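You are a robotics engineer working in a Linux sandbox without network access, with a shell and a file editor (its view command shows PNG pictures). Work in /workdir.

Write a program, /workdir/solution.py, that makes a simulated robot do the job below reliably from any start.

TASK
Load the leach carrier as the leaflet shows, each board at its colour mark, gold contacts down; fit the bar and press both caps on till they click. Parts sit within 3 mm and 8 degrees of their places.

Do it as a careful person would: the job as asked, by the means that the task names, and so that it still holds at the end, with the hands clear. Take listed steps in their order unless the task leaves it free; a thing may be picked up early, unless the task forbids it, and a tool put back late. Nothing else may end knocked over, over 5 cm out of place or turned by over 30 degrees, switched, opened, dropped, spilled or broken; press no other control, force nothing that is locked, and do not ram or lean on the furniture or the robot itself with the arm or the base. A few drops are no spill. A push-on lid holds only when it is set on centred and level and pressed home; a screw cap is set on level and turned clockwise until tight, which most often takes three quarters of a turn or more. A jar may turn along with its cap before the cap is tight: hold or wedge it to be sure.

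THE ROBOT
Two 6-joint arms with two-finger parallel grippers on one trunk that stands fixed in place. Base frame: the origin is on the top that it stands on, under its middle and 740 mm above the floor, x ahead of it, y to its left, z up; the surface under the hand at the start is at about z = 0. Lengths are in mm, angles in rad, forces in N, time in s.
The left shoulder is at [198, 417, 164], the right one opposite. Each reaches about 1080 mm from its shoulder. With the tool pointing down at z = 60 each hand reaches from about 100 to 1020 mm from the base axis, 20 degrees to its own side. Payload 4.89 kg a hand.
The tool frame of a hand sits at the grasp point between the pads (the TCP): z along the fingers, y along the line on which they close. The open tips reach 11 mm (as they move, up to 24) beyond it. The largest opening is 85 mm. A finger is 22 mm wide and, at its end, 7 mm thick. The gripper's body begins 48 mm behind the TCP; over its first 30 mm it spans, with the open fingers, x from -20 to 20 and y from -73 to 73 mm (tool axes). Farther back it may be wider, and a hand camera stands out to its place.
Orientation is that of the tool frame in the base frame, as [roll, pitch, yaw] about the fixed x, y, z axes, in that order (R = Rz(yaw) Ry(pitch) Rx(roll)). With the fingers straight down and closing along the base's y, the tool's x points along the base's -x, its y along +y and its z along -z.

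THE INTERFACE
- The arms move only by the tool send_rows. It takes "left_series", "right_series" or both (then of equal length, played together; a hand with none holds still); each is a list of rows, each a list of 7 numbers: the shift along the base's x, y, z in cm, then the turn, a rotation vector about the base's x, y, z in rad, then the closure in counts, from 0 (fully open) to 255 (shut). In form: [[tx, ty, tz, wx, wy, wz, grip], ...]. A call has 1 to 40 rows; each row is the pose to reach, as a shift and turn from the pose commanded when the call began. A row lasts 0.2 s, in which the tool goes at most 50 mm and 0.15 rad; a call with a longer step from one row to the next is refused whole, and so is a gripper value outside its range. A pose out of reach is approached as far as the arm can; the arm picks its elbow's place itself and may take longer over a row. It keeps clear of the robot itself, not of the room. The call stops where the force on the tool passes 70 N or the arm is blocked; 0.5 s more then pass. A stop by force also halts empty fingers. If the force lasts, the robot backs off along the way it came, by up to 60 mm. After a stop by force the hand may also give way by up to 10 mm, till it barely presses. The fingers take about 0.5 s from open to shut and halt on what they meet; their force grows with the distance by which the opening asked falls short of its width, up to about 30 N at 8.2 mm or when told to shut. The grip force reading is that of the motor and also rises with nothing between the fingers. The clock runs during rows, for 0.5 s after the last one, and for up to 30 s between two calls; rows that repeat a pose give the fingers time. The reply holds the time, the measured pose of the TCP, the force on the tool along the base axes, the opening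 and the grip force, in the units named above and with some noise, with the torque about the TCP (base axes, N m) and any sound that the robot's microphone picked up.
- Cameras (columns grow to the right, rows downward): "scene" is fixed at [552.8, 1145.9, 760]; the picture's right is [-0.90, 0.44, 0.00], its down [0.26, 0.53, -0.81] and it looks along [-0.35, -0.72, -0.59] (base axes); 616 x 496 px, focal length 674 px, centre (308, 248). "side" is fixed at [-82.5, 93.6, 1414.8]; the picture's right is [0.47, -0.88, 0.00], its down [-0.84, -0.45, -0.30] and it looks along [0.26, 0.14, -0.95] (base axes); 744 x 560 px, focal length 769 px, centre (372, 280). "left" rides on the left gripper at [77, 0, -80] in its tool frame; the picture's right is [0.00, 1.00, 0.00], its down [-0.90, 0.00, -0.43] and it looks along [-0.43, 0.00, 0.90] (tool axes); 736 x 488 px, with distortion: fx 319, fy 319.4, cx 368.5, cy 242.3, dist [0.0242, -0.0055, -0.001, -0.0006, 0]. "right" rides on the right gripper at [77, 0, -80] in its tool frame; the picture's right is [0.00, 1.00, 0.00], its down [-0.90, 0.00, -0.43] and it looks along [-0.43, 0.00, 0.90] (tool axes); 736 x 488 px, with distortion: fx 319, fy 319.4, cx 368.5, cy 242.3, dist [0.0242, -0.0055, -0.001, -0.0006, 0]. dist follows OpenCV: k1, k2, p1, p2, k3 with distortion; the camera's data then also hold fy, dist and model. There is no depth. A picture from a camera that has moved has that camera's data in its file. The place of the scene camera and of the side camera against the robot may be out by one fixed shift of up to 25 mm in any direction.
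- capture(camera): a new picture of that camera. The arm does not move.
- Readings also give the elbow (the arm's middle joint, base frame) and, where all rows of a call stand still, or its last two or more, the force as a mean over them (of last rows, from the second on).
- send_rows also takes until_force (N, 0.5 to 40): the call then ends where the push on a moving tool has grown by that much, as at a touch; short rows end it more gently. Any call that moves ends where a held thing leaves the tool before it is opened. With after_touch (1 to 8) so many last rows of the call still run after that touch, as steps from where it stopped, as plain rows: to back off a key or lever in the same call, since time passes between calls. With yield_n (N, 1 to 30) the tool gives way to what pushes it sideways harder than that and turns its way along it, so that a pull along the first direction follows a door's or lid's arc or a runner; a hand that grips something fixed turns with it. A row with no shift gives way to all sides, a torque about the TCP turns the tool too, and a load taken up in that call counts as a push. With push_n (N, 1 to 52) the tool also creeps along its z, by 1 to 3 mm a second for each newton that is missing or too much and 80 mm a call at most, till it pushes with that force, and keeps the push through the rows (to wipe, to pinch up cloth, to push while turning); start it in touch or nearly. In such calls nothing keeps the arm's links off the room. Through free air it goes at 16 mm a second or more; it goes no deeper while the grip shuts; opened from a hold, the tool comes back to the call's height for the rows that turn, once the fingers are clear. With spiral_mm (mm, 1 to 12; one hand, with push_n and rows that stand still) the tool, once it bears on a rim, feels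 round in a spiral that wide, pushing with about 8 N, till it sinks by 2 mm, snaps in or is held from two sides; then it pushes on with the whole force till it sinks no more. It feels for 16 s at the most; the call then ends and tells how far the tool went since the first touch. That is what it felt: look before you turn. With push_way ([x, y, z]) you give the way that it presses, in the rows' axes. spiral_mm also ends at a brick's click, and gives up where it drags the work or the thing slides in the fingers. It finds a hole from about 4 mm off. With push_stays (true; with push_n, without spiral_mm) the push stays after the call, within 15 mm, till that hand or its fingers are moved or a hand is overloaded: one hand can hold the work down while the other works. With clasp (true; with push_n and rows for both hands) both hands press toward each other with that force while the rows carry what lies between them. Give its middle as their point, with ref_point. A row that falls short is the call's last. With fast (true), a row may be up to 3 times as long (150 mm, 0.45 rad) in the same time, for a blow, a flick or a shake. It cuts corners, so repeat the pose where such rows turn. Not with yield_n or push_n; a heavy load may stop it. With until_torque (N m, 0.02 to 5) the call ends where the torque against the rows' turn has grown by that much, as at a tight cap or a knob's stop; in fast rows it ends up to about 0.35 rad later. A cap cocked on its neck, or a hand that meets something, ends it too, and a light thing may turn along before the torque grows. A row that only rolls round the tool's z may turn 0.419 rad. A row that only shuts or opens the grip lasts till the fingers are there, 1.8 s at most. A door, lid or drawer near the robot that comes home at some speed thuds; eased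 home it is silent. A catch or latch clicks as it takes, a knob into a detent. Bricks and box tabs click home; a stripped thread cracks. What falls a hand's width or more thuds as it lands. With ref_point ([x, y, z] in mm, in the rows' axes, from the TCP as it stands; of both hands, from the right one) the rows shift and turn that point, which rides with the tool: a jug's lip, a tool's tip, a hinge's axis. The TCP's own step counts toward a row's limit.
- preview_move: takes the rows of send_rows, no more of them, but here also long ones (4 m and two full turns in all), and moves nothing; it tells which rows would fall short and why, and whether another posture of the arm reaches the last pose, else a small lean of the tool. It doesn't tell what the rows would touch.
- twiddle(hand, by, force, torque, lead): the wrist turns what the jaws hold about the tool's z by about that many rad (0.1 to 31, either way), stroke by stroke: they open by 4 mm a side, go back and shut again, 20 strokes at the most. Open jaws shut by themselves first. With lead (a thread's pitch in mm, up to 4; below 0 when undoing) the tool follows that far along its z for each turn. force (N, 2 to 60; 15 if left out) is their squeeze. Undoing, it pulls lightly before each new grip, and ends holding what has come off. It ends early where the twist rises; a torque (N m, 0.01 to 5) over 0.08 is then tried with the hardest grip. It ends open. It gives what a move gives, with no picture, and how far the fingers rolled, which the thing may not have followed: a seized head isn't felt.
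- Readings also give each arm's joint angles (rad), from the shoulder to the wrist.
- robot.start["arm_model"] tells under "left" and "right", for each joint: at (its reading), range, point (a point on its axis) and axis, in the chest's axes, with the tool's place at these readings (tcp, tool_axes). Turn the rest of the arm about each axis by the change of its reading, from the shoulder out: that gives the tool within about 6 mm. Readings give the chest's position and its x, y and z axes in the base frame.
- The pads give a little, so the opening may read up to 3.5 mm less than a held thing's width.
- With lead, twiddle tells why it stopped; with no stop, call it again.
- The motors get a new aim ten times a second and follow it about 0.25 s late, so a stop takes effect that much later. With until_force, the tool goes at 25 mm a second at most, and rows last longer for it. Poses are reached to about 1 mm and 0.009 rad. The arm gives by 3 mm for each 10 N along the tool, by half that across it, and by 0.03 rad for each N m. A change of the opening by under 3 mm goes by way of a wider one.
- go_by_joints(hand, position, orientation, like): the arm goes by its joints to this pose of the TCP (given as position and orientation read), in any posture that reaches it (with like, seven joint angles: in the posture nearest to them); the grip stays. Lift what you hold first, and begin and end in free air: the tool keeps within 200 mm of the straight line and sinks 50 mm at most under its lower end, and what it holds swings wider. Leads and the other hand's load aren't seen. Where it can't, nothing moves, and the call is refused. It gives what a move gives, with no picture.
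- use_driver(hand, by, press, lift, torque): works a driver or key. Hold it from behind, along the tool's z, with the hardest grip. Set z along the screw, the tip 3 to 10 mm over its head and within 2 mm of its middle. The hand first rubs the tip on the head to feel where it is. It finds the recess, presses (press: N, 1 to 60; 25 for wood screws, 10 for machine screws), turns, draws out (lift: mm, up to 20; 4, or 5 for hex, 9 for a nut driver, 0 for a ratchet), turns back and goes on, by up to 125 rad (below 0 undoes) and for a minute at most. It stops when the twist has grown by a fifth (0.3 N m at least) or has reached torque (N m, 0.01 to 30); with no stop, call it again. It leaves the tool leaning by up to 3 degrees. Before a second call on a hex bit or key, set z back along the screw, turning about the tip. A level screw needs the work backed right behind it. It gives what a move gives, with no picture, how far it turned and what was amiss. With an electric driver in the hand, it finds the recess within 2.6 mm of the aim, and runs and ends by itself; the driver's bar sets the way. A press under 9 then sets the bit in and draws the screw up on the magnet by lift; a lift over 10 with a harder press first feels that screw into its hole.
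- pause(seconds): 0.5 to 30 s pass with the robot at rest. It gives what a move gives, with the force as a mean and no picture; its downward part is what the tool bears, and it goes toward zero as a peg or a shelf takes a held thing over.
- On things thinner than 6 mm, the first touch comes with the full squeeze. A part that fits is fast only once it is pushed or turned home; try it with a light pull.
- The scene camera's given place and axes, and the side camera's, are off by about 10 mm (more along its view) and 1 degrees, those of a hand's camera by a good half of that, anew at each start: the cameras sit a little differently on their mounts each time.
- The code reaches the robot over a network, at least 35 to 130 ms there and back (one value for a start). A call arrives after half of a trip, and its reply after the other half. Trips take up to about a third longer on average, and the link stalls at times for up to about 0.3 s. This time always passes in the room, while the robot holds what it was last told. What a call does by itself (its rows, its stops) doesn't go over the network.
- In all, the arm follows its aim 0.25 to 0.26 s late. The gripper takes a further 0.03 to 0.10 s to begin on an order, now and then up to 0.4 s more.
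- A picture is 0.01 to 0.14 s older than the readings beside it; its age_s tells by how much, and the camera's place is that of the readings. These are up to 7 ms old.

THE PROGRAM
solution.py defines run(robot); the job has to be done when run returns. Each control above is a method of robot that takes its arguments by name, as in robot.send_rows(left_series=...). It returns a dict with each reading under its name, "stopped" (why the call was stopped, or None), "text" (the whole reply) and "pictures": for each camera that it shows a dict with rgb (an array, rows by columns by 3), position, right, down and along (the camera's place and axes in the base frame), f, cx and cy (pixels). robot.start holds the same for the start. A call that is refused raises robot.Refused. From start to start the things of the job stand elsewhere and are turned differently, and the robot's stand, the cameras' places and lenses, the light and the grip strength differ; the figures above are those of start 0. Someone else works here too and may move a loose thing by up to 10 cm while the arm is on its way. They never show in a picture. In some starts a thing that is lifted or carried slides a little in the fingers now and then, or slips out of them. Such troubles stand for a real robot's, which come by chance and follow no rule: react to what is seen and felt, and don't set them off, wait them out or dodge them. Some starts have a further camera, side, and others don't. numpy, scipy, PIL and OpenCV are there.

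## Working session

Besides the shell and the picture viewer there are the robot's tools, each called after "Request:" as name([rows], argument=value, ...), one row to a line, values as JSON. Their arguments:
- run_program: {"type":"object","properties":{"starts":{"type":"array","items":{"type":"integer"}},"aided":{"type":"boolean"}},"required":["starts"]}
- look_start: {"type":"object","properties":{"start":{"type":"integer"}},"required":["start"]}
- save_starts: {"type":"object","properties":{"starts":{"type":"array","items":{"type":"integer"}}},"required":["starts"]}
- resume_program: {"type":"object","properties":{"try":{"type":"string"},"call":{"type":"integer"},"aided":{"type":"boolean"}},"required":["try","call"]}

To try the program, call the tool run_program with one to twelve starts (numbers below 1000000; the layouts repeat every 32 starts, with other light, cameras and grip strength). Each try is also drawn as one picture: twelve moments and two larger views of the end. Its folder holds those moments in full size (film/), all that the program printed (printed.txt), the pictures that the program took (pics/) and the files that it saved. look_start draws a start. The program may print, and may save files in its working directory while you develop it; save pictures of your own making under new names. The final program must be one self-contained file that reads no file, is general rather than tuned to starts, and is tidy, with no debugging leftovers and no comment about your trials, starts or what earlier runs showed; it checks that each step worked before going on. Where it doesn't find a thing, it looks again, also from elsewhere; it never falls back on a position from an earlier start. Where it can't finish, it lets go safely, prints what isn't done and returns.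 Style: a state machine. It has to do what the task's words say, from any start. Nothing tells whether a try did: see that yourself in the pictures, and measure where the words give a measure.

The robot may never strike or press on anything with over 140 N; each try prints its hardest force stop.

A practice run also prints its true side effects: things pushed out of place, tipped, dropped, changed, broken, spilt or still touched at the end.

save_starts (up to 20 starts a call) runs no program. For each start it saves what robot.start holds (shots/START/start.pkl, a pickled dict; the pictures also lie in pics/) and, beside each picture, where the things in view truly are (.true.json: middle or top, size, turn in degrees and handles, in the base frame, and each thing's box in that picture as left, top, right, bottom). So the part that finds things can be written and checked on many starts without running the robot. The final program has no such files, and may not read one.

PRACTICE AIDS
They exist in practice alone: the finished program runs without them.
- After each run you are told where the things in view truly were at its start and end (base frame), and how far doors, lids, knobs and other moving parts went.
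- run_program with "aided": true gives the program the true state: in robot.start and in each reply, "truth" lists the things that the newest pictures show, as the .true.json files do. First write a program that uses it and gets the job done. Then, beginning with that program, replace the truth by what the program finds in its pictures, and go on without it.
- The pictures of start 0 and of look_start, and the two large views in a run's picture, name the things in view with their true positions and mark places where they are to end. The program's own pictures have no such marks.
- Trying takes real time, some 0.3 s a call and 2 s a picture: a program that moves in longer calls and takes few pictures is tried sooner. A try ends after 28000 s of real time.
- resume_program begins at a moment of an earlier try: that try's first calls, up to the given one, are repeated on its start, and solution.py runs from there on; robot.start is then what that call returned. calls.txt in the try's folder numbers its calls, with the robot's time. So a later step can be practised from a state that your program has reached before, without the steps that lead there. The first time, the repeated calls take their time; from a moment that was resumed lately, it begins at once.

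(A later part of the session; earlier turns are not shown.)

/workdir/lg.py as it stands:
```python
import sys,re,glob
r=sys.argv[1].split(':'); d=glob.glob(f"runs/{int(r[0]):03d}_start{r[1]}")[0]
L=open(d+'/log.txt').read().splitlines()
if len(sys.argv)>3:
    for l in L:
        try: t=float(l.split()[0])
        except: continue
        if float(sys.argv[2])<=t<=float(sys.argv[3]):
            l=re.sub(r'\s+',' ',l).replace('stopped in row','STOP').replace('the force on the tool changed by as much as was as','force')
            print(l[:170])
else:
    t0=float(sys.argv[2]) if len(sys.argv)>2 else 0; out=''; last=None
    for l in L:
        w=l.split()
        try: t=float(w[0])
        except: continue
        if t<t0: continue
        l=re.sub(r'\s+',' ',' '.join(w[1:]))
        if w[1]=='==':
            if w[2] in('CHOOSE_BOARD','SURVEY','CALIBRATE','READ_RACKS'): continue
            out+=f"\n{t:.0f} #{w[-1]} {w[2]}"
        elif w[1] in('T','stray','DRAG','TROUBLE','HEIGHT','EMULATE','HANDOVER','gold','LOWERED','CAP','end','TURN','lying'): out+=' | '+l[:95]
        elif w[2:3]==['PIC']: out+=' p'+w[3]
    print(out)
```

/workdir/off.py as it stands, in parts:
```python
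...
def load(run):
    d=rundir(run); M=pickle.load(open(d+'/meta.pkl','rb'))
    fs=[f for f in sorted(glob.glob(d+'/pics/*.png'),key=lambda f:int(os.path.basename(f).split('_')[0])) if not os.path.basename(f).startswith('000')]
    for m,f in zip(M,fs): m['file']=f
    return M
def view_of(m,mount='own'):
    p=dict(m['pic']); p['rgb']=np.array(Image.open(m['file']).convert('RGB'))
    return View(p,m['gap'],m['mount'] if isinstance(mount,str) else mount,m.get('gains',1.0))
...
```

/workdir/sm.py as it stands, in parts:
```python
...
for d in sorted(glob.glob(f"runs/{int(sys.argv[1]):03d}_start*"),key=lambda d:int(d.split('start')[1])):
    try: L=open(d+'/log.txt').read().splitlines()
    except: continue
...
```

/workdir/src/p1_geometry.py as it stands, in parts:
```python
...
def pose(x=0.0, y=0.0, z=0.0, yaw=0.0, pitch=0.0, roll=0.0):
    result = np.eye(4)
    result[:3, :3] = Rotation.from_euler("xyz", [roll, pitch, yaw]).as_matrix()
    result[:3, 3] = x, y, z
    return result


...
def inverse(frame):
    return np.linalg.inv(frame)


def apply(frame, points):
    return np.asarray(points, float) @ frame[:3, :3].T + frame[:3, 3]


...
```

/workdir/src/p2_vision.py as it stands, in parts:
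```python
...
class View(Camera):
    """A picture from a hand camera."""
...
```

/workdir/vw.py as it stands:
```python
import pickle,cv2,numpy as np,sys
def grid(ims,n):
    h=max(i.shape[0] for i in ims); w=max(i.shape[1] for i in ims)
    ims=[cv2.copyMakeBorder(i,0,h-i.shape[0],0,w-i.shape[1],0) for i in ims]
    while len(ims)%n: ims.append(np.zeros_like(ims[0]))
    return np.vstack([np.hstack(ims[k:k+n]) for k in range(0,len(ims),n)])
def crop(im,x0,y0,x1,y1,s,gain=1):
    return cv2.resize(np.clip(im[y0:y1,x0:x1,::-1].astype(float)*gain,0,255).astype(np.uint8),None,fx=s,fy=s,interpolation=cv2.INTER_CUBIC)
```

View /workdir/v/a.png

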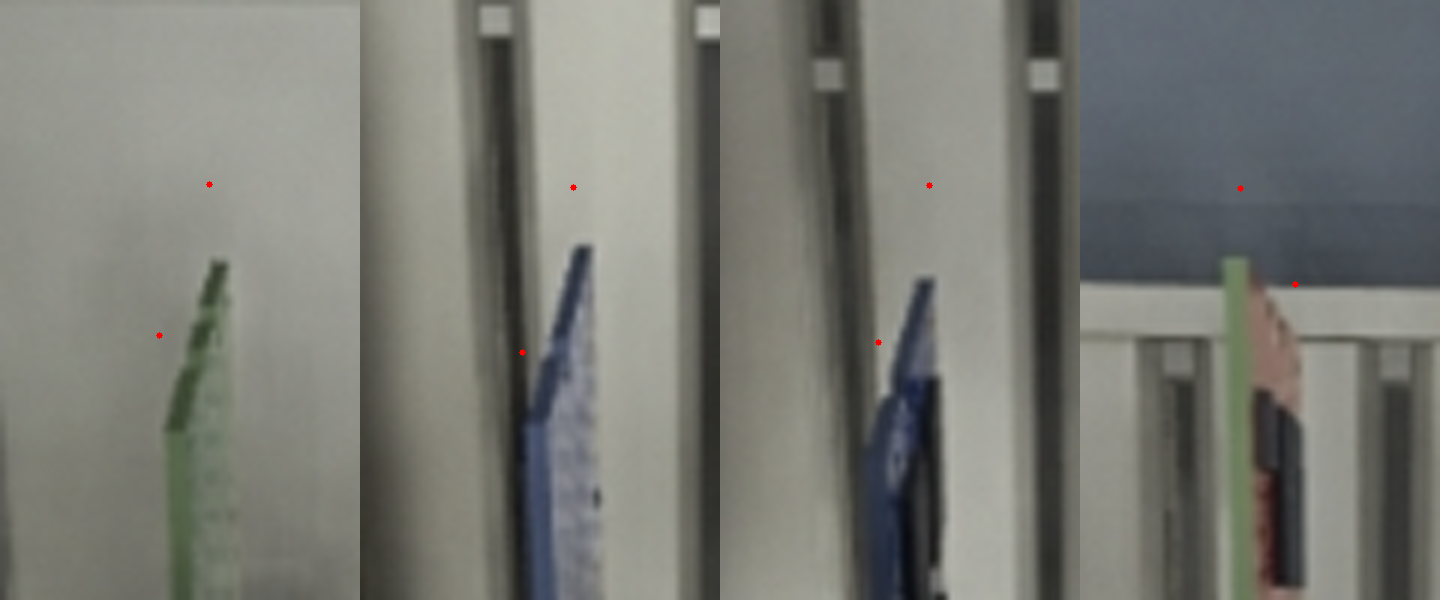

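```bash
cd /workdir && python3 lg.py 33:20 315 366 | cut -c1-150; cat > t15.py <<'E'
exec(open('off.py').read())
M=load('33:20')
for k in (30,31,32,33):
    v=view_of(M[k]); print(k,v.tool[:3,3],{a:b for a,b in M[k]['pic'].items() if a in('f','fy','cx','cy','age_s','dist')})
E
python3 t15.py; sed -n 1,266p src/p1_geometry.py | grep -n "CAMERA\|def twist" -A3 | head -40
```

```text
 315.2 #213 mv r 5 [144.8, 220.3, 115.1] F [0.1, 0.9, 0.4] [0.01, -0.02, -0.01] gap 0.0 18.3 
 315.2 == CHOOSE_BOARD after call 213
 315.2 PLAN right blue [347. 406.] -> 20.0 35.9 cost 0.2 grasp [0. 0. 8.] -0.0
 315.2 == PICK_BOARD after call 215
 318.0 #217 mv r 10 [346.1, 406.6, 104.4] F [-0.6, -0.8, -0.4] [0.05, -0.03, -0.01] gap 30.1 0.2 
 318.0 #218 PIC 30 right ['pick_board', 'run']
 318.0 top edge 0.9583333333333334 [0. 0.4]
 318.0 top end -3.0
 319.5 #219 mv r 4 [350.2, 407.3, 69.6] F [0.0, -0.7, 0.0] [0.0, 0.0, 0.02] gap 6.0 0.0 
 320.8 #220 mv r 4 [349.8, 406.0, 66.8] F [0.3, 0.5, -0.2] [-0.01, 0.02, -0.02] gap 6.0 0.0 
 320.8 settled 2 [-0.16 -0.39 -0.2 ] [ 1.6 0. -4.8]
 323.6 #221 mv r 11 [348.2, 406.1, 44.7] F [0.4, -1.4, 0.0] [0.01, -0.04, 0.0] gap 6.0 0.0 {'until_force': 6.0} 
 324.9 #222 mv r 3 [348.3, 406.0, 44.8] F [0.3, 0.0, 0.3] [0.02, 0.0, -0.03] gap 2.1 17.3 
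 326.5 #223 mv r 5 [347.8, 405.9, 115.3] F [-0.2, 0.1, -0.7] [-0.01, 0.01, 0.0] gap 2.1 17.5 
 326.5 == INSERT_BOARD after call 223
 329.3 #225 mv r 11 [209.0, 112.4, 107.2] F [0.3, -0.2, -0.5] [-0.03, 0.03, 0.03] gap 2.1 17.0 
 329.3 #226 PIC 31 right ['insert_board', 'run']
 329.3 fit [174.56 120.99] -91.73 [('rail', 37, 1.0), ('end', 54, 1.0), ('slot', 155, 0.84)]
 329.3 profile 22 23 23 24 24 25 27 30 33 35 41 43 19 4 1 1 1 2 1 2 2 1
 329.3 end shift -4.2
 330.8 #228 mv r 4 [208.5, 135.3, 104.5] F [0.2, -0.3, -0.4] [0.0, 0.02, 0.0] gap 2.1 17.1 
 330.8 #229 PIC 32 right ['insert_board', 'run']
 330.8 fit [174.37 121.07] -91.69 [('rail', 36, 1.0), ('end', 48, 1.0), ('slot', 157, 0.87)]
 330.8 profile 58 58 58 57 56 57 58 58 57 57 60 58 30 6 4 3 2 2 1 2 2 1
 330.8 end shift -4.1
 332.4 #231 mv r 4 [203.9, 99.1, 103.3] F [0.8, 1.3, 0.0] [-0.02, -0.02, -0.02] gap 2.1 17.5 
 335.0 #232 mv r 10 [204.6, 102.0, 62.9] F [-0.2, 1.0, -0.9] [-0.01, 0.01, -0.02] gap 2.1 17.4 {'until_force': 3.0} 
 336.3 #233 mv r 4 [204.0, 100.0, 62.7] F [0.2, -0.9, 0.0] [-0.03, 0.04, 0.01] gap 2.1 17.0 
 336.3 settled 1 [ 0.16 -0.08 -0.09] [-3.6 2. 4. ]
 337.9 #234 mv r 5 [204.0, 100.1, 53.6] F [-0.6, 0.6, -0.4] [0.0, -0.02, 0.03] gap 2.1 17.4 {'until_force': 3.0} 
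 337.9 settled 0 [0.15 0.02 0.81] [-3.6 2. 4. ]
 337.9 #235 PIC 33 right ['insert_board', 'run']
 339.1 #236 mv r 3 [204.0, 100.2, 53.7] F [0.3, 1.1, -1.3] [0.01, 0.0, 0.02] gap 5.2 0.0 
 339.1 == CHECK_BOARD after call 236
 340.7 #237 mv r 5 [210.4, 100.9, 75.3] F [0.1, 0.1, 0.6] [-0.01, 0.0, -0.05] gap 5.2 0.0 
 342.0 #238 mv r 3 [210.4, 100.9, 75.3] F [0.4, 0.3, -0.5] [0.03, 0.0, 0.03] gap 0.0 17.8 
 342.0 settled 0 [0.63 0.76 0.3 ] [ 5.6 -3. 3. ]
 344.4 #239 mv r 12 [209.9, 100.8, 66.2] F [-0.5, 0.9, 0.6] [0.02, -0.01, -0.01] gap 0.0 14.0 {'until_force': 3.0} STOP 9 (right hand): forceked; the 
 344.4 HEIGHT True 4.17 0.6
 344.4 == RESEAT_BOARD after call 239
 346.0 #240 mv r 5 [226.4, 98.5, 74.1] F [0.5, 0.8, 0.7] [0.02, 0.0, -0.02] gap 0.0 17.1 
 346.0 settled 0 [ 0.01 -1.07 -0.9 ] [ 1.6 6. -4.9]
 348.5 #241 mv r 11 [226.5, 99.9, 64.6] F [0.0, -0.1, 0.4] [0.01, 0.01, 0.02] gap 0.0 12.9 {'until_force': 3.0} STOP 10 (right hand): forceked; the co
 348.5 HEIGHT True 2.53 0.3
 349.8 #242 mv r 4 [227.0, 97.8, 74.4] F [0.7, 0.3, -0.5] [0.01, 0.02, -0.04] gap 0.0 17.1 
 351.2 #243 mv r 4 [209.5, 100.0, 75.3] F [-0.5, -0.9, 0.1] [0.05, 0.02, -0.02] gap 12.3 0.0 
 351.2 settled 1 [-0.22 0.06 -0.37] [-3.6 -2. 2.1]
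 353.5 #244 mv r 9 [209.2, 101.2, 58.2] F [0.2, -0.3, 0.6] [-0.01, -0.03, 0.01] gap 12.3 0.1 {'until_force': 6.0} 
 354.9 #245 mv r 3 [209.2, 101.1, 58.2] F [-0.1, -0.1, 0.6] [0.0, 0.03, -0.03] gap 2.3 17.2 
 357.3 #246 mv r 13 [213.5, 100.7, 58.8] F [-0.1, -0.2, 0.1] [-0.05, 0.02, 0.03] gap 2.2 17.2 {'until_force': 2.5} STOP 9 (right hand): forceked; the 
 358.4 #247 mv r 3 [213.6, 100.9, 58.9] F [0.8, 0.0, -0.9] [0.03, 0.03, 0.03] gap 5.8 0.0 
 358.4 == CHECK_BOARD after call 247
 360.0 #248 mv r 5 [210.2, 99.7, 74.9] F [-0.2, -0.4, 0.1] [-0.01, -0.03, -0.02] gap 5.8 0.1 
 361.4 #249 mv r 3 [210.2, 99.8, 74.8] F [0.2, -0.6, 0.0] [-0.03, -0.02, 0.0] gap 0.2 18.7 
 361.4 settled 0 [ 0.47 -0.17 -0.2 ] [-1.6 -3. 2. ]
 364.2 #250 mv r 12 [209.6, 100.1, 61.8] F [0.3, 0.6, 0.6] [0.01, 0.03, 0.01] gap 0.2 13.1 {'until_force': 3.0} STOP 12 (right hand): forceked; the co
 364.2 HEIGHT True -0.22 0.1
 365.8 #251 mv r 5 [209.5, 99.3, 114.5] F [-0.1, 0.3, 0.2] [-0.01, -0.01, -0.03] gap 0.2 18.9 
 365.8 == CHOOSE_BOARD after call 251
 365.8 PLAN right blue [276. 397.] -> -20.0 -35.9 cost 0.4 grasp [-0. -0. 8.] 0.0
 365.8 == PICK_BOARD after call 253
30 [343.179 405.951 103.44 ] {'f': 319.0, 'cx': 368.5, 'cy': 242.3, 'fy': 319.4, 'dist': array([ 0.024, -0.005, -0.001, -0.001,  0.   ]), 'age_s': 0.031}
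31 [206.037 112.167 105.755] {'f': 319.0, 'cx': 368.5, 'cy': 242.3, 'fy': 319.4, 'dist': array([ 0.024, -0.005, -0.001, -0.001,  0.   ]), 'age_s': 0.04}
32 [205.516 135.24  103.05 ] {'f': 319.0, 'cx': 368.5, 'cy': 242.3, 'fy': 319.4, 'dist': array([ 0.024, -0.005, -0.001, -0.001,  0.   ]), 'age_s': 0.04}
33 [201.319  99.955  52.453] {'f': 319.0, 'cx': 368.5, 'cy': 242.3, 'fy': 319.4, 'dist': array([ 0.024, -0.005, -0.001, -0.001,  0.   ]), 'age_s': 0.027}
54:CAMERA_LEAN = 0.445
55-FULL_GAP = 85.0
56-BENCH_GREY = np.array([108.0, 111.0, 115.0])
57-BENCH_MIDDLE = np.array([270.0, 130.0, 0.0])
--
73:def twist(vector):
74-    """The pose for a rotation vector followed by a shift."""
75-    result = np.eye(4)
76-    result[:3, :3] = Rotation.from_rotvec(vector[:3]).as_matrix()
--
128:CAMERA_ON_TOOL = pose(77.0, 0.0, -80.0, pitch=-CAMERA_LEAN) @ pose(yaw=np.pi / 2)
129-
130-
131-def tool_pose(x, y, z, yaw=0.0, pitch=0.0):
```

```bash
cd /workdir && cat > t15.py <<'E'
exec(open('off.py').read())
for d in sorted(glob.glob('shots/*/start.pkl'),key=lambda d:int(d.split('/')[1]))[:32]:
    s=pickle.load(open(d,'rb')); out=[]
    for h in ('left','right'):
        r,p,y=s[h+'_orientation']; T=pose(*s[h+'_position'],y,p,r)
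        v=View(s['pictures'][h],85); E=inverse(T)@v.tool
        out+=[E[:3,3].round(1),(Rotation.from_matrix(E[:3,:3]).as_rotvec()*1000).round(0),s['pictures'][h]['f']]
    print(d.split('/')[1],*out)
E
python3 t15.py; grep -n "view.tool\|View(" src/*.py | grep -v TopView
```

```text
0 [-0.5  0.2 -0.7] [-1. -0.  1.] 319.0 [-0.  -0.2  0.1] [-0. -1.  0.] 319.0
1 [-0.2 -0.4 -0.1] [-1.  1. -0.] 319.0 [0.4 0.2 0.2] [-2.  1.  0.] 319.0
2 [ 0.3 -0.6 -0.7] [1. 0. 0.] 319.0 [ 0.   0.2 -0.2] [-0.  0.  2.] 319.0
3 [ 0.  -0.5 -0.8] [-0.  1.  1.] 319.0 [ 0.1  0.2 -0. ] [-1. -0.  1.] 319.0
4 [ 0.5  0.1 -0.6] [ 1. -1.  2.] 319.0 [-0.4  0.1 -0.1] [-1. -1.  1.] 319.0
5 [-0.1  0.4 -0.6] [ 2. -1. -1.] 319.0 [-0.6  0.1 -0.1] [ 1. -2. -0.] 319.0
6 [ 0.3  0.3 -0.4] [ 0.  1. -0.] 319.0 [ 0.  -0.1  0.2] [1. 1. 0.] 319.0
7 [ 0.3  0.4 -0.7] [ 1. -2. -2.] 319.0 [-0.5 -0.1  0. ] [ 1. -2. -3.] 319.0
8 [-0.2  0.8 -0.9] [-1. -1. -0.] 319.0 [-0.3 -0.1 -0.1] [-1. -1.  1.] 319.0
9 [ 0.3  0.2 -0.8] [ 0.  1. -1.] 319.0 [-0.2  0.2 -0.1] [-1.  1.  0.] 319.0
10 [-0.5 -0.  -0.9] [ 1. -0.  1.] 319.0 [ 0.5 -0.2 -0. ] [ 0. -0.  2.] 319.0
11 [-0.1  0.1 -0.7] [ 0. -1. -0.] 319.0 [-1.   0.3  1.4] [ 0. -0.  1.] 319.0
12 [ 0.4 -0.3 -0.5] [-1.  1. -1.] 319.0 [0.  0.2 0.1] [-1.  0. -1.] 319.0
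13 [-0.1  0.3 -0.7] [-2.  0.  0.] 319.0 [-0.   0.   0.1] [-1.  1.  1.] 319.0
14 [-0.1 -0.3 -0.5] [-0.  2. -1.] 319.0 [0.3 0.2 0.2] [ 1.  2. -2.] 319.0
15 [-0.2  0.2 -0.4] [-0.  1.  0.] 319.0 [ 0.1 -0.2  0.1] [-1.  1.  0.] 319.0
16 [-0.9  0.2 -0.9] [ 0. -0. -0.] 319.0 [ 0.4 -0.1  0.3] [ 0. -1. -1.] 319.0
17 [-0.3  0.4 -0.8] [ 0.  1. -1.] 319.0 [0.1 0.1 0.2] [ 0.  1. -1.] 319.0
18 [-0.1 -0.  -1. ] [-2. -1. -0.] 319.0 [ 0.2  0.3 -0. ] [-2.  0. -1.] 319.0
19 [ 0.6 -0.2 -0.7] [-0. -0.  0.] 319.0 [-0.3 -0.1  0.1] [-1. -0.  0.] 319.0
20 [-0.1  0.3 -0.7] [-0.  1.  0.] 319.0 [ 2.7 -0.4  1.5] [-1.  0. -1.] 319.0
21 [ 0.2 -0.7 -0.7] [0. 0. 1.] 319.0 [0.  0.2 0. ] [-0.  0.  1.] 319.0
22 [-0.   0.1 -0.5] [-0. -0.  1.] 319.0 [-0.3 -0.2 -0.1] [ 1. -0.  0.] 319.0
23 [ 0.2  0.5 -0.4] [0. 1. 1.] 319.0 [-0.2 -0.1  0.2] [-0.  1.  2.] 319.0
24 [-0.4 -0.2 -0.4] [-0. -0.  0.] 319.0 [ 0.2 -0.1 -0. ] [-1. -0. -1.] 319.0
25 [ 0.3  0.2 -0.3] [ 2. -0. -1.] 319.0 [-0.4 -0.2 -0.1] [ 1. -0.  1.] 319.0
26 [-0.   0.4 -0.4] [1. 1. 1.] 319.0 [-0.5 -0.3 -0. ] [0. 1. 2.] 319.0
27 [-0.2  0.3 -0.4] [ 1.  0. -1.] 319.0 [-0.3 -0.3  0. ] [2. 0. 1.] 319.0
28 [-0.2 -0.3 -0.4] [-0.  1. -0.] 319.0 [ 0.4 -0.2  0.2] [0. 1. 1.] 319.0
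29 [-0.1 -0.5 -0.8] [0. 0. 0.] 319.0 [ 0.4 -0.2  0. ] [ 1.  0. -0.] 319.0
30 [ 0.1  0.  -0.5] [ 0.  0. -1.] 319.0 [-0.3  0.   0.1] [0. 0. 1.] 319.0
31 [-0.1  0.3 -1. ] [-0.  1.  1.] 319.0 [-0.2 -0.6 -0.1] [1. 0. 1.] 319.0
src/p2_vision.py:51:class View(Camera):
src/p4_hand.py:64:        return View(self.robot.capture(camera=self.name)["pictures"][self.name], self.gap, self.mount, self.gains)
src/p6_job.py:293:            self.use(hand).travel(view.tool, LOOKING_GAP)
src/p6_job.py:315:            shift = held_board_shift(view, view.tool @ self.held, target.length)
src/p6_job.py:493:        side = contacts_side(view, view.tool @ flat, stray.length)
```

```bash
cd /workdir && cat > t15.py <<'E'
exec(open('off.py').read())
for d in sorted(glob.glob('runs/033_start*')):
    run='33:'+d.split('start')[1]; M=load(run); last={}; E={'left':[],'right':[]}
    for l in open(d+'/log.txt'):
        w=l.split()
        if w[2:3]==['mv']: last[w[3]]=np.array(eval(l[l.index('['):l.index(']')+1]))
        if w[2:3]==['PIC']:
            m=M[int(w[3])]; p=dict(m['pic']); p['rgb']=np.zeros((2,2,3)); v=View(p,85)
            if w[4][0] in last: E[w[4]].append(-apply(inverse(v.tool),last[w[4][0]]))
    mo={m['hand']:m['mount'] for m in M}
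    print(run,*[f"{np.median(e,0).round(2)} {np.std(e,0).round(2)} {mo[h][3:].round(1)}" for h,e in E.items()])
E
python3 t15.py
```

```text
Traceback (most recent call last):
  File "/workdir/t15.py", line 11, in <module>
    print(run,*[f"{np.median(e,0).round(2)} {np.std(e,0).round(2)} {mo[h][3:].round(1)}" for h,e in E.items()])
                                                                    ~~~~~^^^^
TypeError: 'NoneType' object is not subscriptable
```

```bash
cd /workdir && sed -i "s/mo={m\['hand'\]:m\['mount'\] for m in M}/mo={h:np.zeros(6) for h in E}; mo.update({m['hand']:m['mount'] for m in M if m['mount'] is not None})/" t15.py && python3 t15.py
```

```text
33:16 [-0.46  0.06 -0.73] [0.36 0.23 0.17] [-2.3  4.1  7.2] [-0.11 -0.17  0.1 ] [0.22 0.2  0.22] [0. 0. 0.]
33:17 [-0.05  0.23 -0.55] [0.3  0.27 0.19] [ -3.3  -2.  -10.2] [-0.11  0.   -0.03] [0.19 0.27 0.11] [ 6.3 -1.6  6.7]
33:18 [-0.2  -0.16 -0.83] [0.28 0.29 0.2 ] [ 3.4  1.7 -1.9] [ 0.19  0.24 -0.05] [0.35 0.26 0.26] [-4.7 -5.4 -7.7]
33:19 [ 0.28  0.01 -0.86] [0.3  0.3  0.15] [-3.6 -1.9  5.6] [-0.2   0.22 -0.02] [0.25 0.26 0.18] [-0.5  5.3  4.5]
33:20 [ 0.02  0.12 -0.54] [0.27 0.28 0.16] [-5.3 -4.2  5.7] [ 2.86 -0.21  1.45] [0.16 0.32 0.2 ] [12.5 10.1 -3.1]
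33:21 [ 0.01 -0.36 -0.77] [0.3  0.38 0.17] [-1.9  1.9  9.4] [-0.05  0.02  0.12] [0.24 0.26 0.15] [ 1.  -2.8 -0.7]
33:22 [-0.01  0.14 -0.56] [0.28 0.21 0.15] [ 3.1 -3.1  6.1] [-0.1 -0.2 -0. ] [0.35 0.3  0.14] [-1.5 -1.5  1.8]
33:23 [ 0.21  0.21 -0.52] [0.27 0.26 0.17] [  0.3 -10.4  14. ] [-0.13 -0.15  0.01] [0.18 0.17 0.19] [-6.  -7.1  2.2]
33:64 [ 0.14 -0.04 -0.49] [0.27 0.22 0.17] [-1.2  3.1  3. ] [-0.05  0.03 -0.15] [0.23 0.27 0.25] [-2.7  4.5 15.9]
33:68 [-0.27  0.34 -0.72] [0.38 0.32 0.16] [ 1.5 -4.1  2.8] [-0.11  0.24 -0.15] [0.08 0.23 0.2 ] [-2.2 -5.1  8.5]
33:71 [-0.49  0.   -0.82] [0.28 0.27 0.18] [-3.9  4.3  3.2] [ 0.08 -0.09 -0.1 ] [0.31 0.15 0.12] [-1.9  1.6 -6.9]
33:77 [-0.27 -0.14 -0.69] [0.28 0.23 0.18] [ 4.9  1.6 14.9] [ 0.   -0.12  0.03] [0.24 0.39 0.17] [0. 0. 0.]
```

```bash
cd /workdir && grep -n "camera_at\|Camera(\|\.lens\|\.frames(\|sight_carrier" src/*.py | cut -c1-150; sed -n 215,389p src/p3_parts.py
```

```text
src/p2_vision.py:10:        self.lens, self.tool, self.gap = lens, tool, gap
src/p2_vision.py:22:        k1, k2, p1, p2, k3 = self.lens.get("dist", np.zeros(5))
src/p2_vision.py:26:        return np.stack([self.lens["cx"] + self.lens["f"] * x,
src/p2_vision.py:27:                         self.lens["cy"] + self.lens.get("fy", self.lens["f"]) * y], -1)
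src/p2_vision.py:32:        size = np.array(self.lens["rgb"].shape[1::-1])
src/p2_vision.py:40:        seen = self.frames(points, border)
src/p2_vision.py:187:        pixels_per_step = step * view.lens["f"] / (view.eye[2] - z)
src/p4_hand.py:42:        self.lens = robot.start["pictures"][name]
src/p4_hand.py:60:    def camera_at(self, tool, gap=None):
src/p4_hand.py:61:        return Camera(self.lens, tool, self.gap if gap is None else gap, self.mount)
src/p6_job.py:169:    def sight_carrier(self, view):
src/p6_job.py:216:                if self.sight_carrier(view):
src/p6_job.py:306:            eye = apply(inverse(board), self.hand.camera_at(board @ inverse(self.held)).eye)
src/p6_job.py:313:            if not self.sight_carrier(view):
src/p6_job.py:573:        if not self.sight_carrier(hand.look()):
src/p6_job.py:641:        if not self.sight_carrier(hand.look()):
                side = np.sign(apply(inverse(tray.frame), view.eye)[1])
                self._paint(alike, tray.frame @ pose(y=side * TRAY_HALF_WIDTH), (112.0, 1.0), (0.0, TRAY_TOP - 1), 1)
                # A board that mirrors the pale carrier loses most of its colour.
                self._paint(least_saturation, tray.frame, (tray.half_length, TRAY_HALF_WIDTH), (TRAY_TOP,), 0.1)
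        for z, berth in itertools.product(np.arange(-21.0, 0.0, 3.0), berths):
            self._paint(self.floor, berth.frame, (berth.length / 2, 1.5), (z, z + 3), BOARD_TOP + z + 1.5)
        for berth in (berth for berth in berths if berth.colour == colour):
            self._paint(alike, berth.frame, (berth.length / 2 + 1, 4.0), (-21.0, 0.0), 1)
        own = colour_masks(top.rgb, least_saturation)[colour]
        self.own = cv2.morphologyEx((own & top.valid & (alike == 0)).astype(np.uint8), cv2.MORPH_OPEN, np.ones((2, 2)))
        filled = cv2.morphologyEx(self.own, cv2.MORPH_CLOSE, cv2.getStructuringElement(cv2.MORPH_ELLIPSE, (15, 15)))
        if colour == "yellow":
            filled = cv2.erode(filled, np.ones((3, 3)))     # a divider's thickness widens its outline
        doubt = np.where(top.against_bench(top.rgb.min(2)) > 0.1, -0.2, -0.5)
        # The glossy faces of the other boards mirror a stray's colour.
        trust = np.where(self.floor > TRAY_TOP, 0.1, 1.0)
        self.weights = cv2.GaussianBlur(np.where(filled, trust, np.where(top.valid & (alike == 0), doubt, 0.0)), (0, 0), 1.0)

    def _paint(self, layer, frame, half_size, zs, value):
        corners = apply(frame, lattice(*([-half, half] for half in half_size), zs))
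        cv2.fillConvexPoly(layer, cv2.convexHull(self.cells(corners).copy()), value)

    def cells(self, points):
        """The columns and rows in which these points appear."""
        spread = (self.eye[2] - self.LEVEL) / (self.eye[2] - points[..., 2:])
        places = self.eye[:2] + (points[..., :2] - self.eye[:2]) * spread - self.origin
        return np.clip(np.round(places), 0, self.size - 1).astype(np.int32)[..., ::-1]

    def match(self, points, normals):
        """For each set of points that covers a board: its weight in the view, and the size it appears in."""
        cells, rays = self.cells(points), self.eye - points.mean(1)
        open_to_view = points[..., 2] > self.floor[cells[..., 1], cells[..., 0]]
        sizes = np.abs(np.sum(normals * rays, 1)) * (self.eye[2] - self.LEVEL) ** 2 / rays[:, 2] ** 3
        return sizes * (self.weights[cells[..., 1], cells[..., 0]] * open_to_view).mean(1), sizes * open_to_view.mean(1)


def find_stray(views, colour, trays, point, radius):
    """The frame of a board that stands, leans or lies within radius of the point, taking its higher
    long edge for its top; or None. Random poses are weeded out and varied until one fits all views."""
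    length, random = BOARD_LENGTH[colour], np.random.default_rng(0)
    height = BOARD_HEIGHT - (0.0 if colour == "yellow" else CONTACTS_HEIGHT)
    silhouettes = [Silhouette(view, colour, trays, around(point, radius + 90)) for view in views]

    def judge(poses, density):
        axes = Rotation.from_euler("xyz", poses[:, 3:]).as_matrix()
        xs, zs = ((np.arange(n) + 0.5) / n - 0.5 for n in (round(density * length / height), density))
        points = poses[:, None, :3] + lattice(length * xs, [0.0], height * zs) @ axes.transpose(0, 2, 1)
        clearance = points[..., 2] - ground_level(points, trays)
        weight, size = np.sum([s.match(points, axes[:, :, 1]) for s in silhouettes], 0)
        floating = np.clip(clearance.min(1) - 2 - 5 * np.abs(axes[:, 2, 2]), 0, 8)
        return weight - 0.02 * floating - 0.4 * np.abs(poses[:, 4]), size

    seeds = []
    for silhouette in silhouettes:
        places, eye = np.argwhere(silhouette.own) + silhouette.origin, silhouette.eye
        places = places[np.linalg.norm(places - point[:2], axis=1) < radius]
        if len(places) > 100:
            places, zs = random.choice(places, 8000), random.uniform(1.0, 42.0, (8000, 1))
            places = eye[:2] + (places - eye[:2]) * (eye[2] - zs) / (eye[2] - Silhouette.LEVEL)
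            seeds.append(np.c_[places, zs, random.uniform(-1, 1, (8000, 3)) * (np.pi / 2, 0.0, np.pi / 2)])
    if not seeds:
        return None
    poses = np.concatenate(seeds)
    for spread, density, kept in zip(np.geomspace(1.0, 0.04, 24), [3] * 8 + [6] * 10 + [12] * 6, np.geomspace(200, 20, 24)):
        poses = poses[np.argsort(-judge(poses, density)[0])[:int(kept)]]
        changes = random.normal(size=(8 * len(poses), 6)) * (4.0, 4.0, 4.0, 0.25, 0.04, 0.07)
        poses = np.r_[poses, np.repeat(poses, 8, 0) + spread * changes]
    weight, size = judge(poses, 12)
    best = np.argmax(weight)
    x, y, z, roll, pitch, yaw = poses[best]
    trace_log("stray", np.round(poses[best, :3], 1), np.round(np.degrees(poses[best, 3:]), 1), round(weight[best], 2), round(size[best], 2))  #DBG
    if weight[best] < max(0.25 * size[best], 0.15):
        return None
    roll = wrap(2 * roll) / 2
    return pose(x, y, z, yaw, pitch, roll) @ pose(z=(height if abs(roll) < 1.2 else BOARD_HEIGHT) / 2)


def contacts_side(view, frame, length):
    """The side, along the frame's y, on which a board that lies in its xy plane has its gold contacts."""
    gold = []
    for side in (-1, 1):
        points = apply(frame, lattice(np.arange(6 - length / 2, length / 2 - 6, 0.5),
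                                      side * (BOARD_HEIGHT / 2 - np.linspace(1.0, CONTACTS_HEIGHT - 1.0, 5)), [0.0]))
        rgb = view.sample(points[view.shows(points)])
        gold.append(np.median((rgb[:, :2].min(1) - rgb[:, 2]) / (chroma(rgb) + 25)))
    trace_log("gold", np.round(gold, 2))  #DBG
    return 1 if gold[1] > gold[0] else -1


# ---------------------------------------------------------------------------------------------
# The bar and the caps

def spot_bar(view, trays):
    """A rough frame for the bar on the bench, from its two dark holes in even grey; or None."""
    top = TopView(view, BAR_THICKNESS, step=1.5)
    for tray in trays:
        top.valid &= ~tray.covers(top.points)
    level = cv2.GaussianBlur(np.log(top.rgb.max(2) + 10), (0, 0), 1.0)
    offsets = np.round(circle(12)[:, :2] * 10.5 / top.step).astype(int)
    depth = np.min([np.roll(level, offset, (0, 1)) for offset in offsets], 0) - level
    holes = np.argwhere(top.valid & (depth > 0.12) & (depth == cv2.dilate(depth, np.ones((7, 7)))))
    holes = sorted(map(tuple, holes), key=lambda hole: -depth[hole])[:60]
    best, frame = 0.1, None
    for a, b in itertools.combinations(holes, 2):
        span = top.points[a] - top.points[b]
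        if abs(np.linalg.norm(span) - 2 * POST_X) < 7:
            guess = pose(*(top.points[a] + top.points[b])[:2] / 2, 0.0, np.arctan2(span[1], span[0]))
            plate = apply(guess, lattice(np.r_[-116:-84:4, 88:117:4], [-9.0, 0.0, 9.0], [BAR_THICKNESS]))
            rgb = view.sample(plate[view.shows(plate)]) + 10 if view.shows(plate).any() else np.eye(3) + 1
            score = min(depth[a], depth[b]) - np.log(rgb.max(1)).std() - 2 * max(np.mean(chroma(rgb) / rgb.max(1)) - 0.15, 0)
            if score > best:
                trace_log("holes", np.round(guess[:2, 3]), round(np.degrees(heading(guess))), round(depth[a], 2), round(depth[b], 2), round(score, 2))  #DBG
                best, frame = score, guess
    return frame


def fit_bar(view, guess):
    """The bar's exact frame near the guess, from the rims of its holes; or None."""
    centres = []
    for x in (-POST_X, POST_X):
        points = apply(guess, lattice(x + np.arange(-16.0, 16.1, 0.5), np.arange(-16.0, 16.1, 0.5), [BAR_THICKNESS]))
        level = np.log(view.sample(points, view.grey).clip(0) + 10).reshape(65, 65)
        disc = cv2.circle(np.ones((29, 29), np.float32), (14, 14), round(2 * BAR_HOLE_RADIUS), 0.0, -1)
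        _, match, _, (column, row) = cv2.minMaxLoc(cv2.matchTemplate(level, disc, cv2.TM_CCOEFF_NORMED))
        centres.append(points[(row + 14) * 65 + column + 14])
        trace_log("hole match", round(match, 2), np.round(centres[-1], 1))  #DBG
        if match < 0.6 or not view.shows(centres[-1]):
            return None
    span = centres[1] - centres[0]
    frame = pose(*np.mean(centres, 0)[:2], guess[2, 3], np.arctan2(span[1], span[0]))
    rims = Edges.join([(BAR_HOLE_RADIUS * circle(32) + (x, 0, BAR_THICKNESS), circle(32), "slot") for x in (-POST_X, POST_X)])
    for reach in (2.0, 1.2):
        trace = Trace(view, frame, rims, reach)
        frame = fit_flat(trace, frame, 0.4)
    trace_log("bar", np.round(frame[:2, 3], 2), round(np.degrees(heading(frame)), 2), round(np.linalg.norm(span), 1), trace.support(frame, "slot"), round(np.median(trace.errors(frame)), 2))  #DBG
    return frame if abs(np.linalg.norm(span) - 2 * POST_X) < 4 and trace.support(frame, "slot")[1] > 0.5 else None


def spot_caps(view, trays):
    """Rough places of the round orange things of a cap's size that stand on the bare bench."""
    top = TopView(view, 0.7 * CAP_HEIGHT, CAP_AREA, 1.5)
    orange = colour_masks(top.rgb)["orange"] & top.valid
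    _, _, stats, middles = cv2.connectedComponentsWithStats(orange.astype(np.uint8))
    bare, bright, places = top.bareness(), orange & (top.against_bench(top.rgb[..., 0]) > 0.15), []
    for (_, _, width, height, area), (column, row) in zip(stats[1:], middles[1:]):
        place = top.points[0, 0] * (1, 1, 0) + (top.step * row, top.step * column, 0.0)
        size = area * top.step ** 2 / (np.pi * CAP_RADIUS ** 2)
        free = not any(tray.covers(place) or tray.hides(view.eye, place + (0, 0, 0.7 * CAP_HEIGHT)) for tray in trays)
        if free and 0.45 < size < 2.2 and max(width, height) * top.step < 45:
            ring = top.near(place, 34) & ~top.near(place, 22) & top.valid
            trace_log("cap?", np.round(place), round(size, 2), round(bare[ring].mean(), 2), round(bright[top.near(place, 10)].mean(), 2))  #DBG
            if bare[ring].mean() > 0.4 and bright[top.near(place, 10)].mean() > 0.3:
                places.append((abs(size - 1.2) - 2 * bare[ring].mean(), place))
    return [place for _, place in sorted(places, key=lambda entry: entry[0])]


def fit_cap(view, guess):
    """The middle of the foot of an upright cap near the guess, from its outline; or None."""
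    def outline(place):
        rims = np.concatenate([place + CAP_RADIUS * circle(48) + (0, 0, z) for z in (0.0, CAP_HEIGHT)])
        moments = cv2.moments(cv2.convexHull(view.project(rims).astype(np.float32)))
        return np.array([moments["m10"], moments["m01"]]) / moments["m00"], moments["m00"]

    orange = cv2.morphologyEx(colour_masks(view.rgb)["orange"].astype(np.uint8), cv2.MORPH_CLOSE, np.ones((3, 3)))
    _, _, stats, middles = cv2.connectedComponentsWithStats(orange)
    middle, area = outline(guess)
    blobs = [k for k in range(1, len(stats)) if stats[k, cv2.CC_STAT_AREA] > 0.5 * area]
    if not blobs:
        return None
    blob = min(blobs, key=lambda k: np.linalg.norm(middles[k] - middle))
    shift = least_squares(lambda s: outline(guess + (*s, 0.0))[0] - middles[blob], np.ones(2), diff_step=0.2).x
    place = guess + (*shift, 0.0)
    size = stats[blob, cv2.CC_STAT_AREA] / outline(place)[1]
    trace_log("cap", np.round(place, 2), round(size, 2))  #DBG
    return place if np.linalg.norm(shift) < 15 and 0.8 < size < 1.2 else None
```

```bash
cd /workdir && cat src/p1_geometry.py
```

```text
"""Loads the leach carrier: dividers, boards, clamp bar and caps, in the leaflet's order.

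Everything is found with the two hand cameras, which are first calibrated on the carrier.
Lengths are in mm and angles in rad; a pose is a 4 x 4 matrix in the base frame.
"""
import itertools
from collections import Counter
from dataclasses import dataclass, field
from enum import Enum, auto

import cv2
import numpy as np
from scipy.optimize import least_squares
from scipy.spatial.transform import Rotation

# The carrier and the racks are trays with like slots. A tray's x runs across its slots and its y
# along them; the carrier's x points to its red end.
TRAY_TOP = 17.0
TRAY_HALF_WIDTH = 74.9
SLOT_HALF_MOUTH = 3.35
STOP_TOP = 14.0
SLOT_FLOOR = 8.0
CARRIER_PITCH = 20.0
CARRIER_HALF_LENGTH = 141.0
RACK_PITCH = 22.0
POST_X = 128.0
POST_SHOULDER = 39.0
PIN_TOP = 58.0

# A board's frame lies in the middle of its top edge, with x along it and y toward its chips.
BOARD_HEIGHT = 30.0
CONTACTS_HEIGHT = 4.0
BOARD_TOP = SLOT_FLOOR + BOARD_HEIGHT
BOARD_LENGTH = {"yellow": 140.0, "green": 133.35, "blue": 67.6, "red": 133.35}
HALF_SLOT_Y = 35.9
LOADING_ORDER = ("yellow", "green", "blue", "red")
SLOT_COLOURS = 3 * ["green"] + ["yellow"] + 3 * ["blue"] + ["yellow"] + 3 * ["red"]

BAR_HALF_LENGTH = 142.5
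BAR_HALF_WIDTH = 15.0
BAR_THICKNESS = 8.0
BAR_HOLE_RADIUS = 4.8
HANDLE_TOP = 48.0
HANDLE_WIDTH = 14.0
CAP_RADIUS = 11.0
CAP_HEIGHT = 16.0

# The robot.
ARM_BASE = {"left": np.array([60.0, 420.0]), "right": np.array([60.0, -420.0])}
MAST = np.array([0.0, 0.0])
SHOULDER_HEIGHT = 164.0
WRIST_OFFSET = 127.0
WRIST_LENGTH = 242.0
CAMERA_LEAN = 0.445
FULL_GAP = 85.0
BENCH_GREY = np.array([108.0, 111.0, 115.0])
BENCH_MIDDLE = np.array([270.0, 130.0, 0.0])
WORK_AREA = ((20.0, 620.0), (-400.0, 660.0))
CAP_AREA = ((-20.0, 720.0), (-460.0, 720.0))


class Trouble(Exception):
    """A step did not work out."""


def pose(x=0.0, y=0.0, z=0.0, yaw=0.0, pitch=0.0, roll=0.0):
    result = np.eye(4)
    result[:3, :3] = Rotation.from_euler("xyz", [roll, pitch, yaw]).as_matrix()
    result[:3, 3] = x, y, z
    return result


def twist(vector):
    """The pose for a rotation vector followed by a shift."""
    result = np.eye(4)
    result[:3, :3] = Rotation.from_rotvec(vector[:3]).as_matrix()
    result[:3, 3] = vector[3:]
    return result


def shifted(frame, shift):
    result = frame.copy()
    result[:3, 3] += shift
    return result


def raised(frame, height):
    return shifted(frame, (0.0, 0.0, height))


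def inverse(frame):
    return np.linalg.inv(frame)


def apply(frame, points):
    return np.asarray(points, float) @ frame[:3, :3].T + frame[:3, 3]


def turn_between(start, end):
    return Rotation.from_matrix(end[:3, :3] @ start[:3, :3].T).as_rotvec()


def heading(frame):
    """The yaw of a frame, read from its y axis."""
    return np.arctan2(-frame[0, 1], frame[1, 1])


def wrap(angle):
    return (angle + np.pi) % (2 * np.pi) - np.pi


def distance(a, b):
    return float(np.linalg.norm(np.asarray(a)[:2] - np.asarray(b)[:2]))


def lattice(xs, ys, zs):
    """All points with these coordinates, as an n x 3 array."""
    return np.stack(np.meshgrid(xs, ys, zs, indexing="ij"), -1).reshape(-1, 3).astype(float)


def circle(count):
    angles = np.arange(count) * 2 * np.pi / count
    return np.stack([np.cos(angles), np.sin(angles), np.zeros(count)], 1)


FINGERS_DOWN = pose(yaw=np.pi, roll=np.pi)
HALF_TURN = pose(yaw=np.pi)
CAMERA_ON_TOOL = pose(77.0, 0.0, -80.0, pitch=-CAMERA_LEAN) @ pose(yaw=np.pi / 2)


def tool_pose(x, y, z, yaw=0.0, pitch=0.0):
    """A tool pointing down, its camera behind it as seen along yaw."""
    return pose(x, y, z, yaw, pitch) @ FINGERS_DOWN


def tip_reach(gap):
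    """How far the fingertips stand beyond the TCP at this opening."""
    return 24.0 - 13.0 * (max(gap, 0.0) / FULL_GAP) ** 2.5


FINGERTIPS = (0.0, 0.0, tip_reach(0.0))


def lowest_tip(tool):
    """The level of the lowest corner of the shut fingertips."""
    return apply(tool, np.add(FINGERTIPS, [(-11, 0, 0), (11, 0, 0)]))[:, 2].min()


@dataclass(eq=False)
class Berth:
    """The room for one board in a tray."""
    tray: "Tray"
    x: float
    y: float
    colour: str
    chips: int = 1
    filled: bool = False

    @property
    def length(self):
        return BOARD_LENGTH[self.colour]

    @property
    def frame(self):
        return self.tray.frame @ pose(self.x, self.y, BOARD_TOP, -self.chips * np.pi / 2)


@dataclass(eq=False)
class Stray:
    """A board that is in no berth, at the frame where it was last known to be."""
    colour: str
    frame: np.ndarray

    @property
    def length(self):
        return BOARD_LENGTH[self.colour]

    @property
    def centre(self):
        return apply(self.frame, (0.0, 0.0, -BOARD_HEIGHT / 2))


@dataclass(eq=False)
class Tray:
    frame: np.ndarray
    slots: int
    is_carrier: bool = False
    berths: list = field(default_factory=list)
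    bar_fitted: bool = False

    @property
    def pitch(self):
        return CARRIER_PITCH if self.is_carrier else RACK_PITCH

    @property
    def slot_xs(self):
        return (np.arange(self.slots) - (self.slots - 1) / 2) * self.pitch

    @property
    def half_length(self):
        return CARRIER_HALF_LENGTH if self.is_carrier else self.slots * RACK_PITCH / 2

    @property
    def centre(self):
        return self.frame[:3, 3]

    def covers(self, points, margin=0.0):
        local = np.abs(apply(inverse(self.frame), points))
        return (local[..., 0] < self.half_length + margin) & (local[..., 1] < TRAY_HALF_WIDTH + margin)

    def blocks(self, lean=0.0):
        """What stands on the tray, as boxes (lowest corner, highest corner) in its frame."""
        boxes = [((b.x - 2 - lean, b.y - b.length / 2 - 1, TRAY_TOP), (b.x + 2 + lean, b.y + b.length / 2 + 1, BOARD_TOP))
                 for b in self.berths if b.filled]
        if self.is_carrier:
            boxes += [((x - 12, -12, TRAY_TOP), (x + 12, 12, PIN_TOP + 6)) for x in (-POST_X, POST_X)]
        if self.bar_fitted:
            boxes += [((-145, -17, POST_SHOULDER), (145, 17, POST_SHOULDER + BAR_THICKNESS)),
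                      ((-57, -8, POST_SHOULDER), (57, 8, POST_SHOULDER + HANDLE_TOP))]
        return boxes

    def in_sight(self, eye, points):
        """Which points nothing on the tray hides from the eye, all in the tray's frame."""
        clear = np.ones(len(points), bool)
        rays = eye - points
        rays[np.abs(rays) < 1e-6] = 1e-6
        for low, high in self.blocks(lean=2.0):
            a, b = (np.array(low) - points) / rays, (np.array(high) - points) / rays
            enter, leave = np.minimum(a, b).max(1), np.maximum(a, b).min(1)
            clear &= (enter > leave) | (leave <= 0)
        return clear

    def hides(self, eye, point):
        return not self.in_sight(apply(inverse(self.frame), eye), apply(inverse(self.frame), [point]))[0]


def ground_level(points, trays):
    return TRAY_TOP * np.any([tray.covers(points) for tray in trays], 0)


def obstructed(points, trays):
    """Whether any of these points lies in the bench, in a tray or in what stands on one."""
    for tray in trays:
        local = apply(inverse(tray.frame), points)
        if any(np.all((local > low) & (local < high), 1).any() for low, high in tray.blocks()):
            return True
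    return bool(np.any(points[:, 2] < ground_level(points, trays)))


def fingers_fit(tool, gap, trays):
    """Whether there is room for both fingers at this opening."""
    points = [lattice(np.linspace(-11, 11, 8), side * (gap / 2 + np.linspace(0, min(7 + 1.2 * up, 10 + 0.45 * up), 9)),
                      [tip_reach(gap) - up]) for side in (-1, 1) for up in (1, 4, 8, 14, 20, 30, 42)]
    return not obstructed(apply(tool, np.concatenate(points)), trays)


def berths_of(tray, x, colour):
    ys = (-HALF_SLOT_Y, HALF_SLOT_Y) if colour == "blue" else (0.0,)
    return [Berth(tray, x, y, colour) for y in ys]


def new_carrier(frame):
    carrier = Tray(frame, len(SLOT_COLOURS), is_carrier=True)
    for x, colour in zip(carrier.slot_xs, SLOT_COLOURS):
        carrier.berths += berths_of(carrier, x, colour)
    return carrier
```

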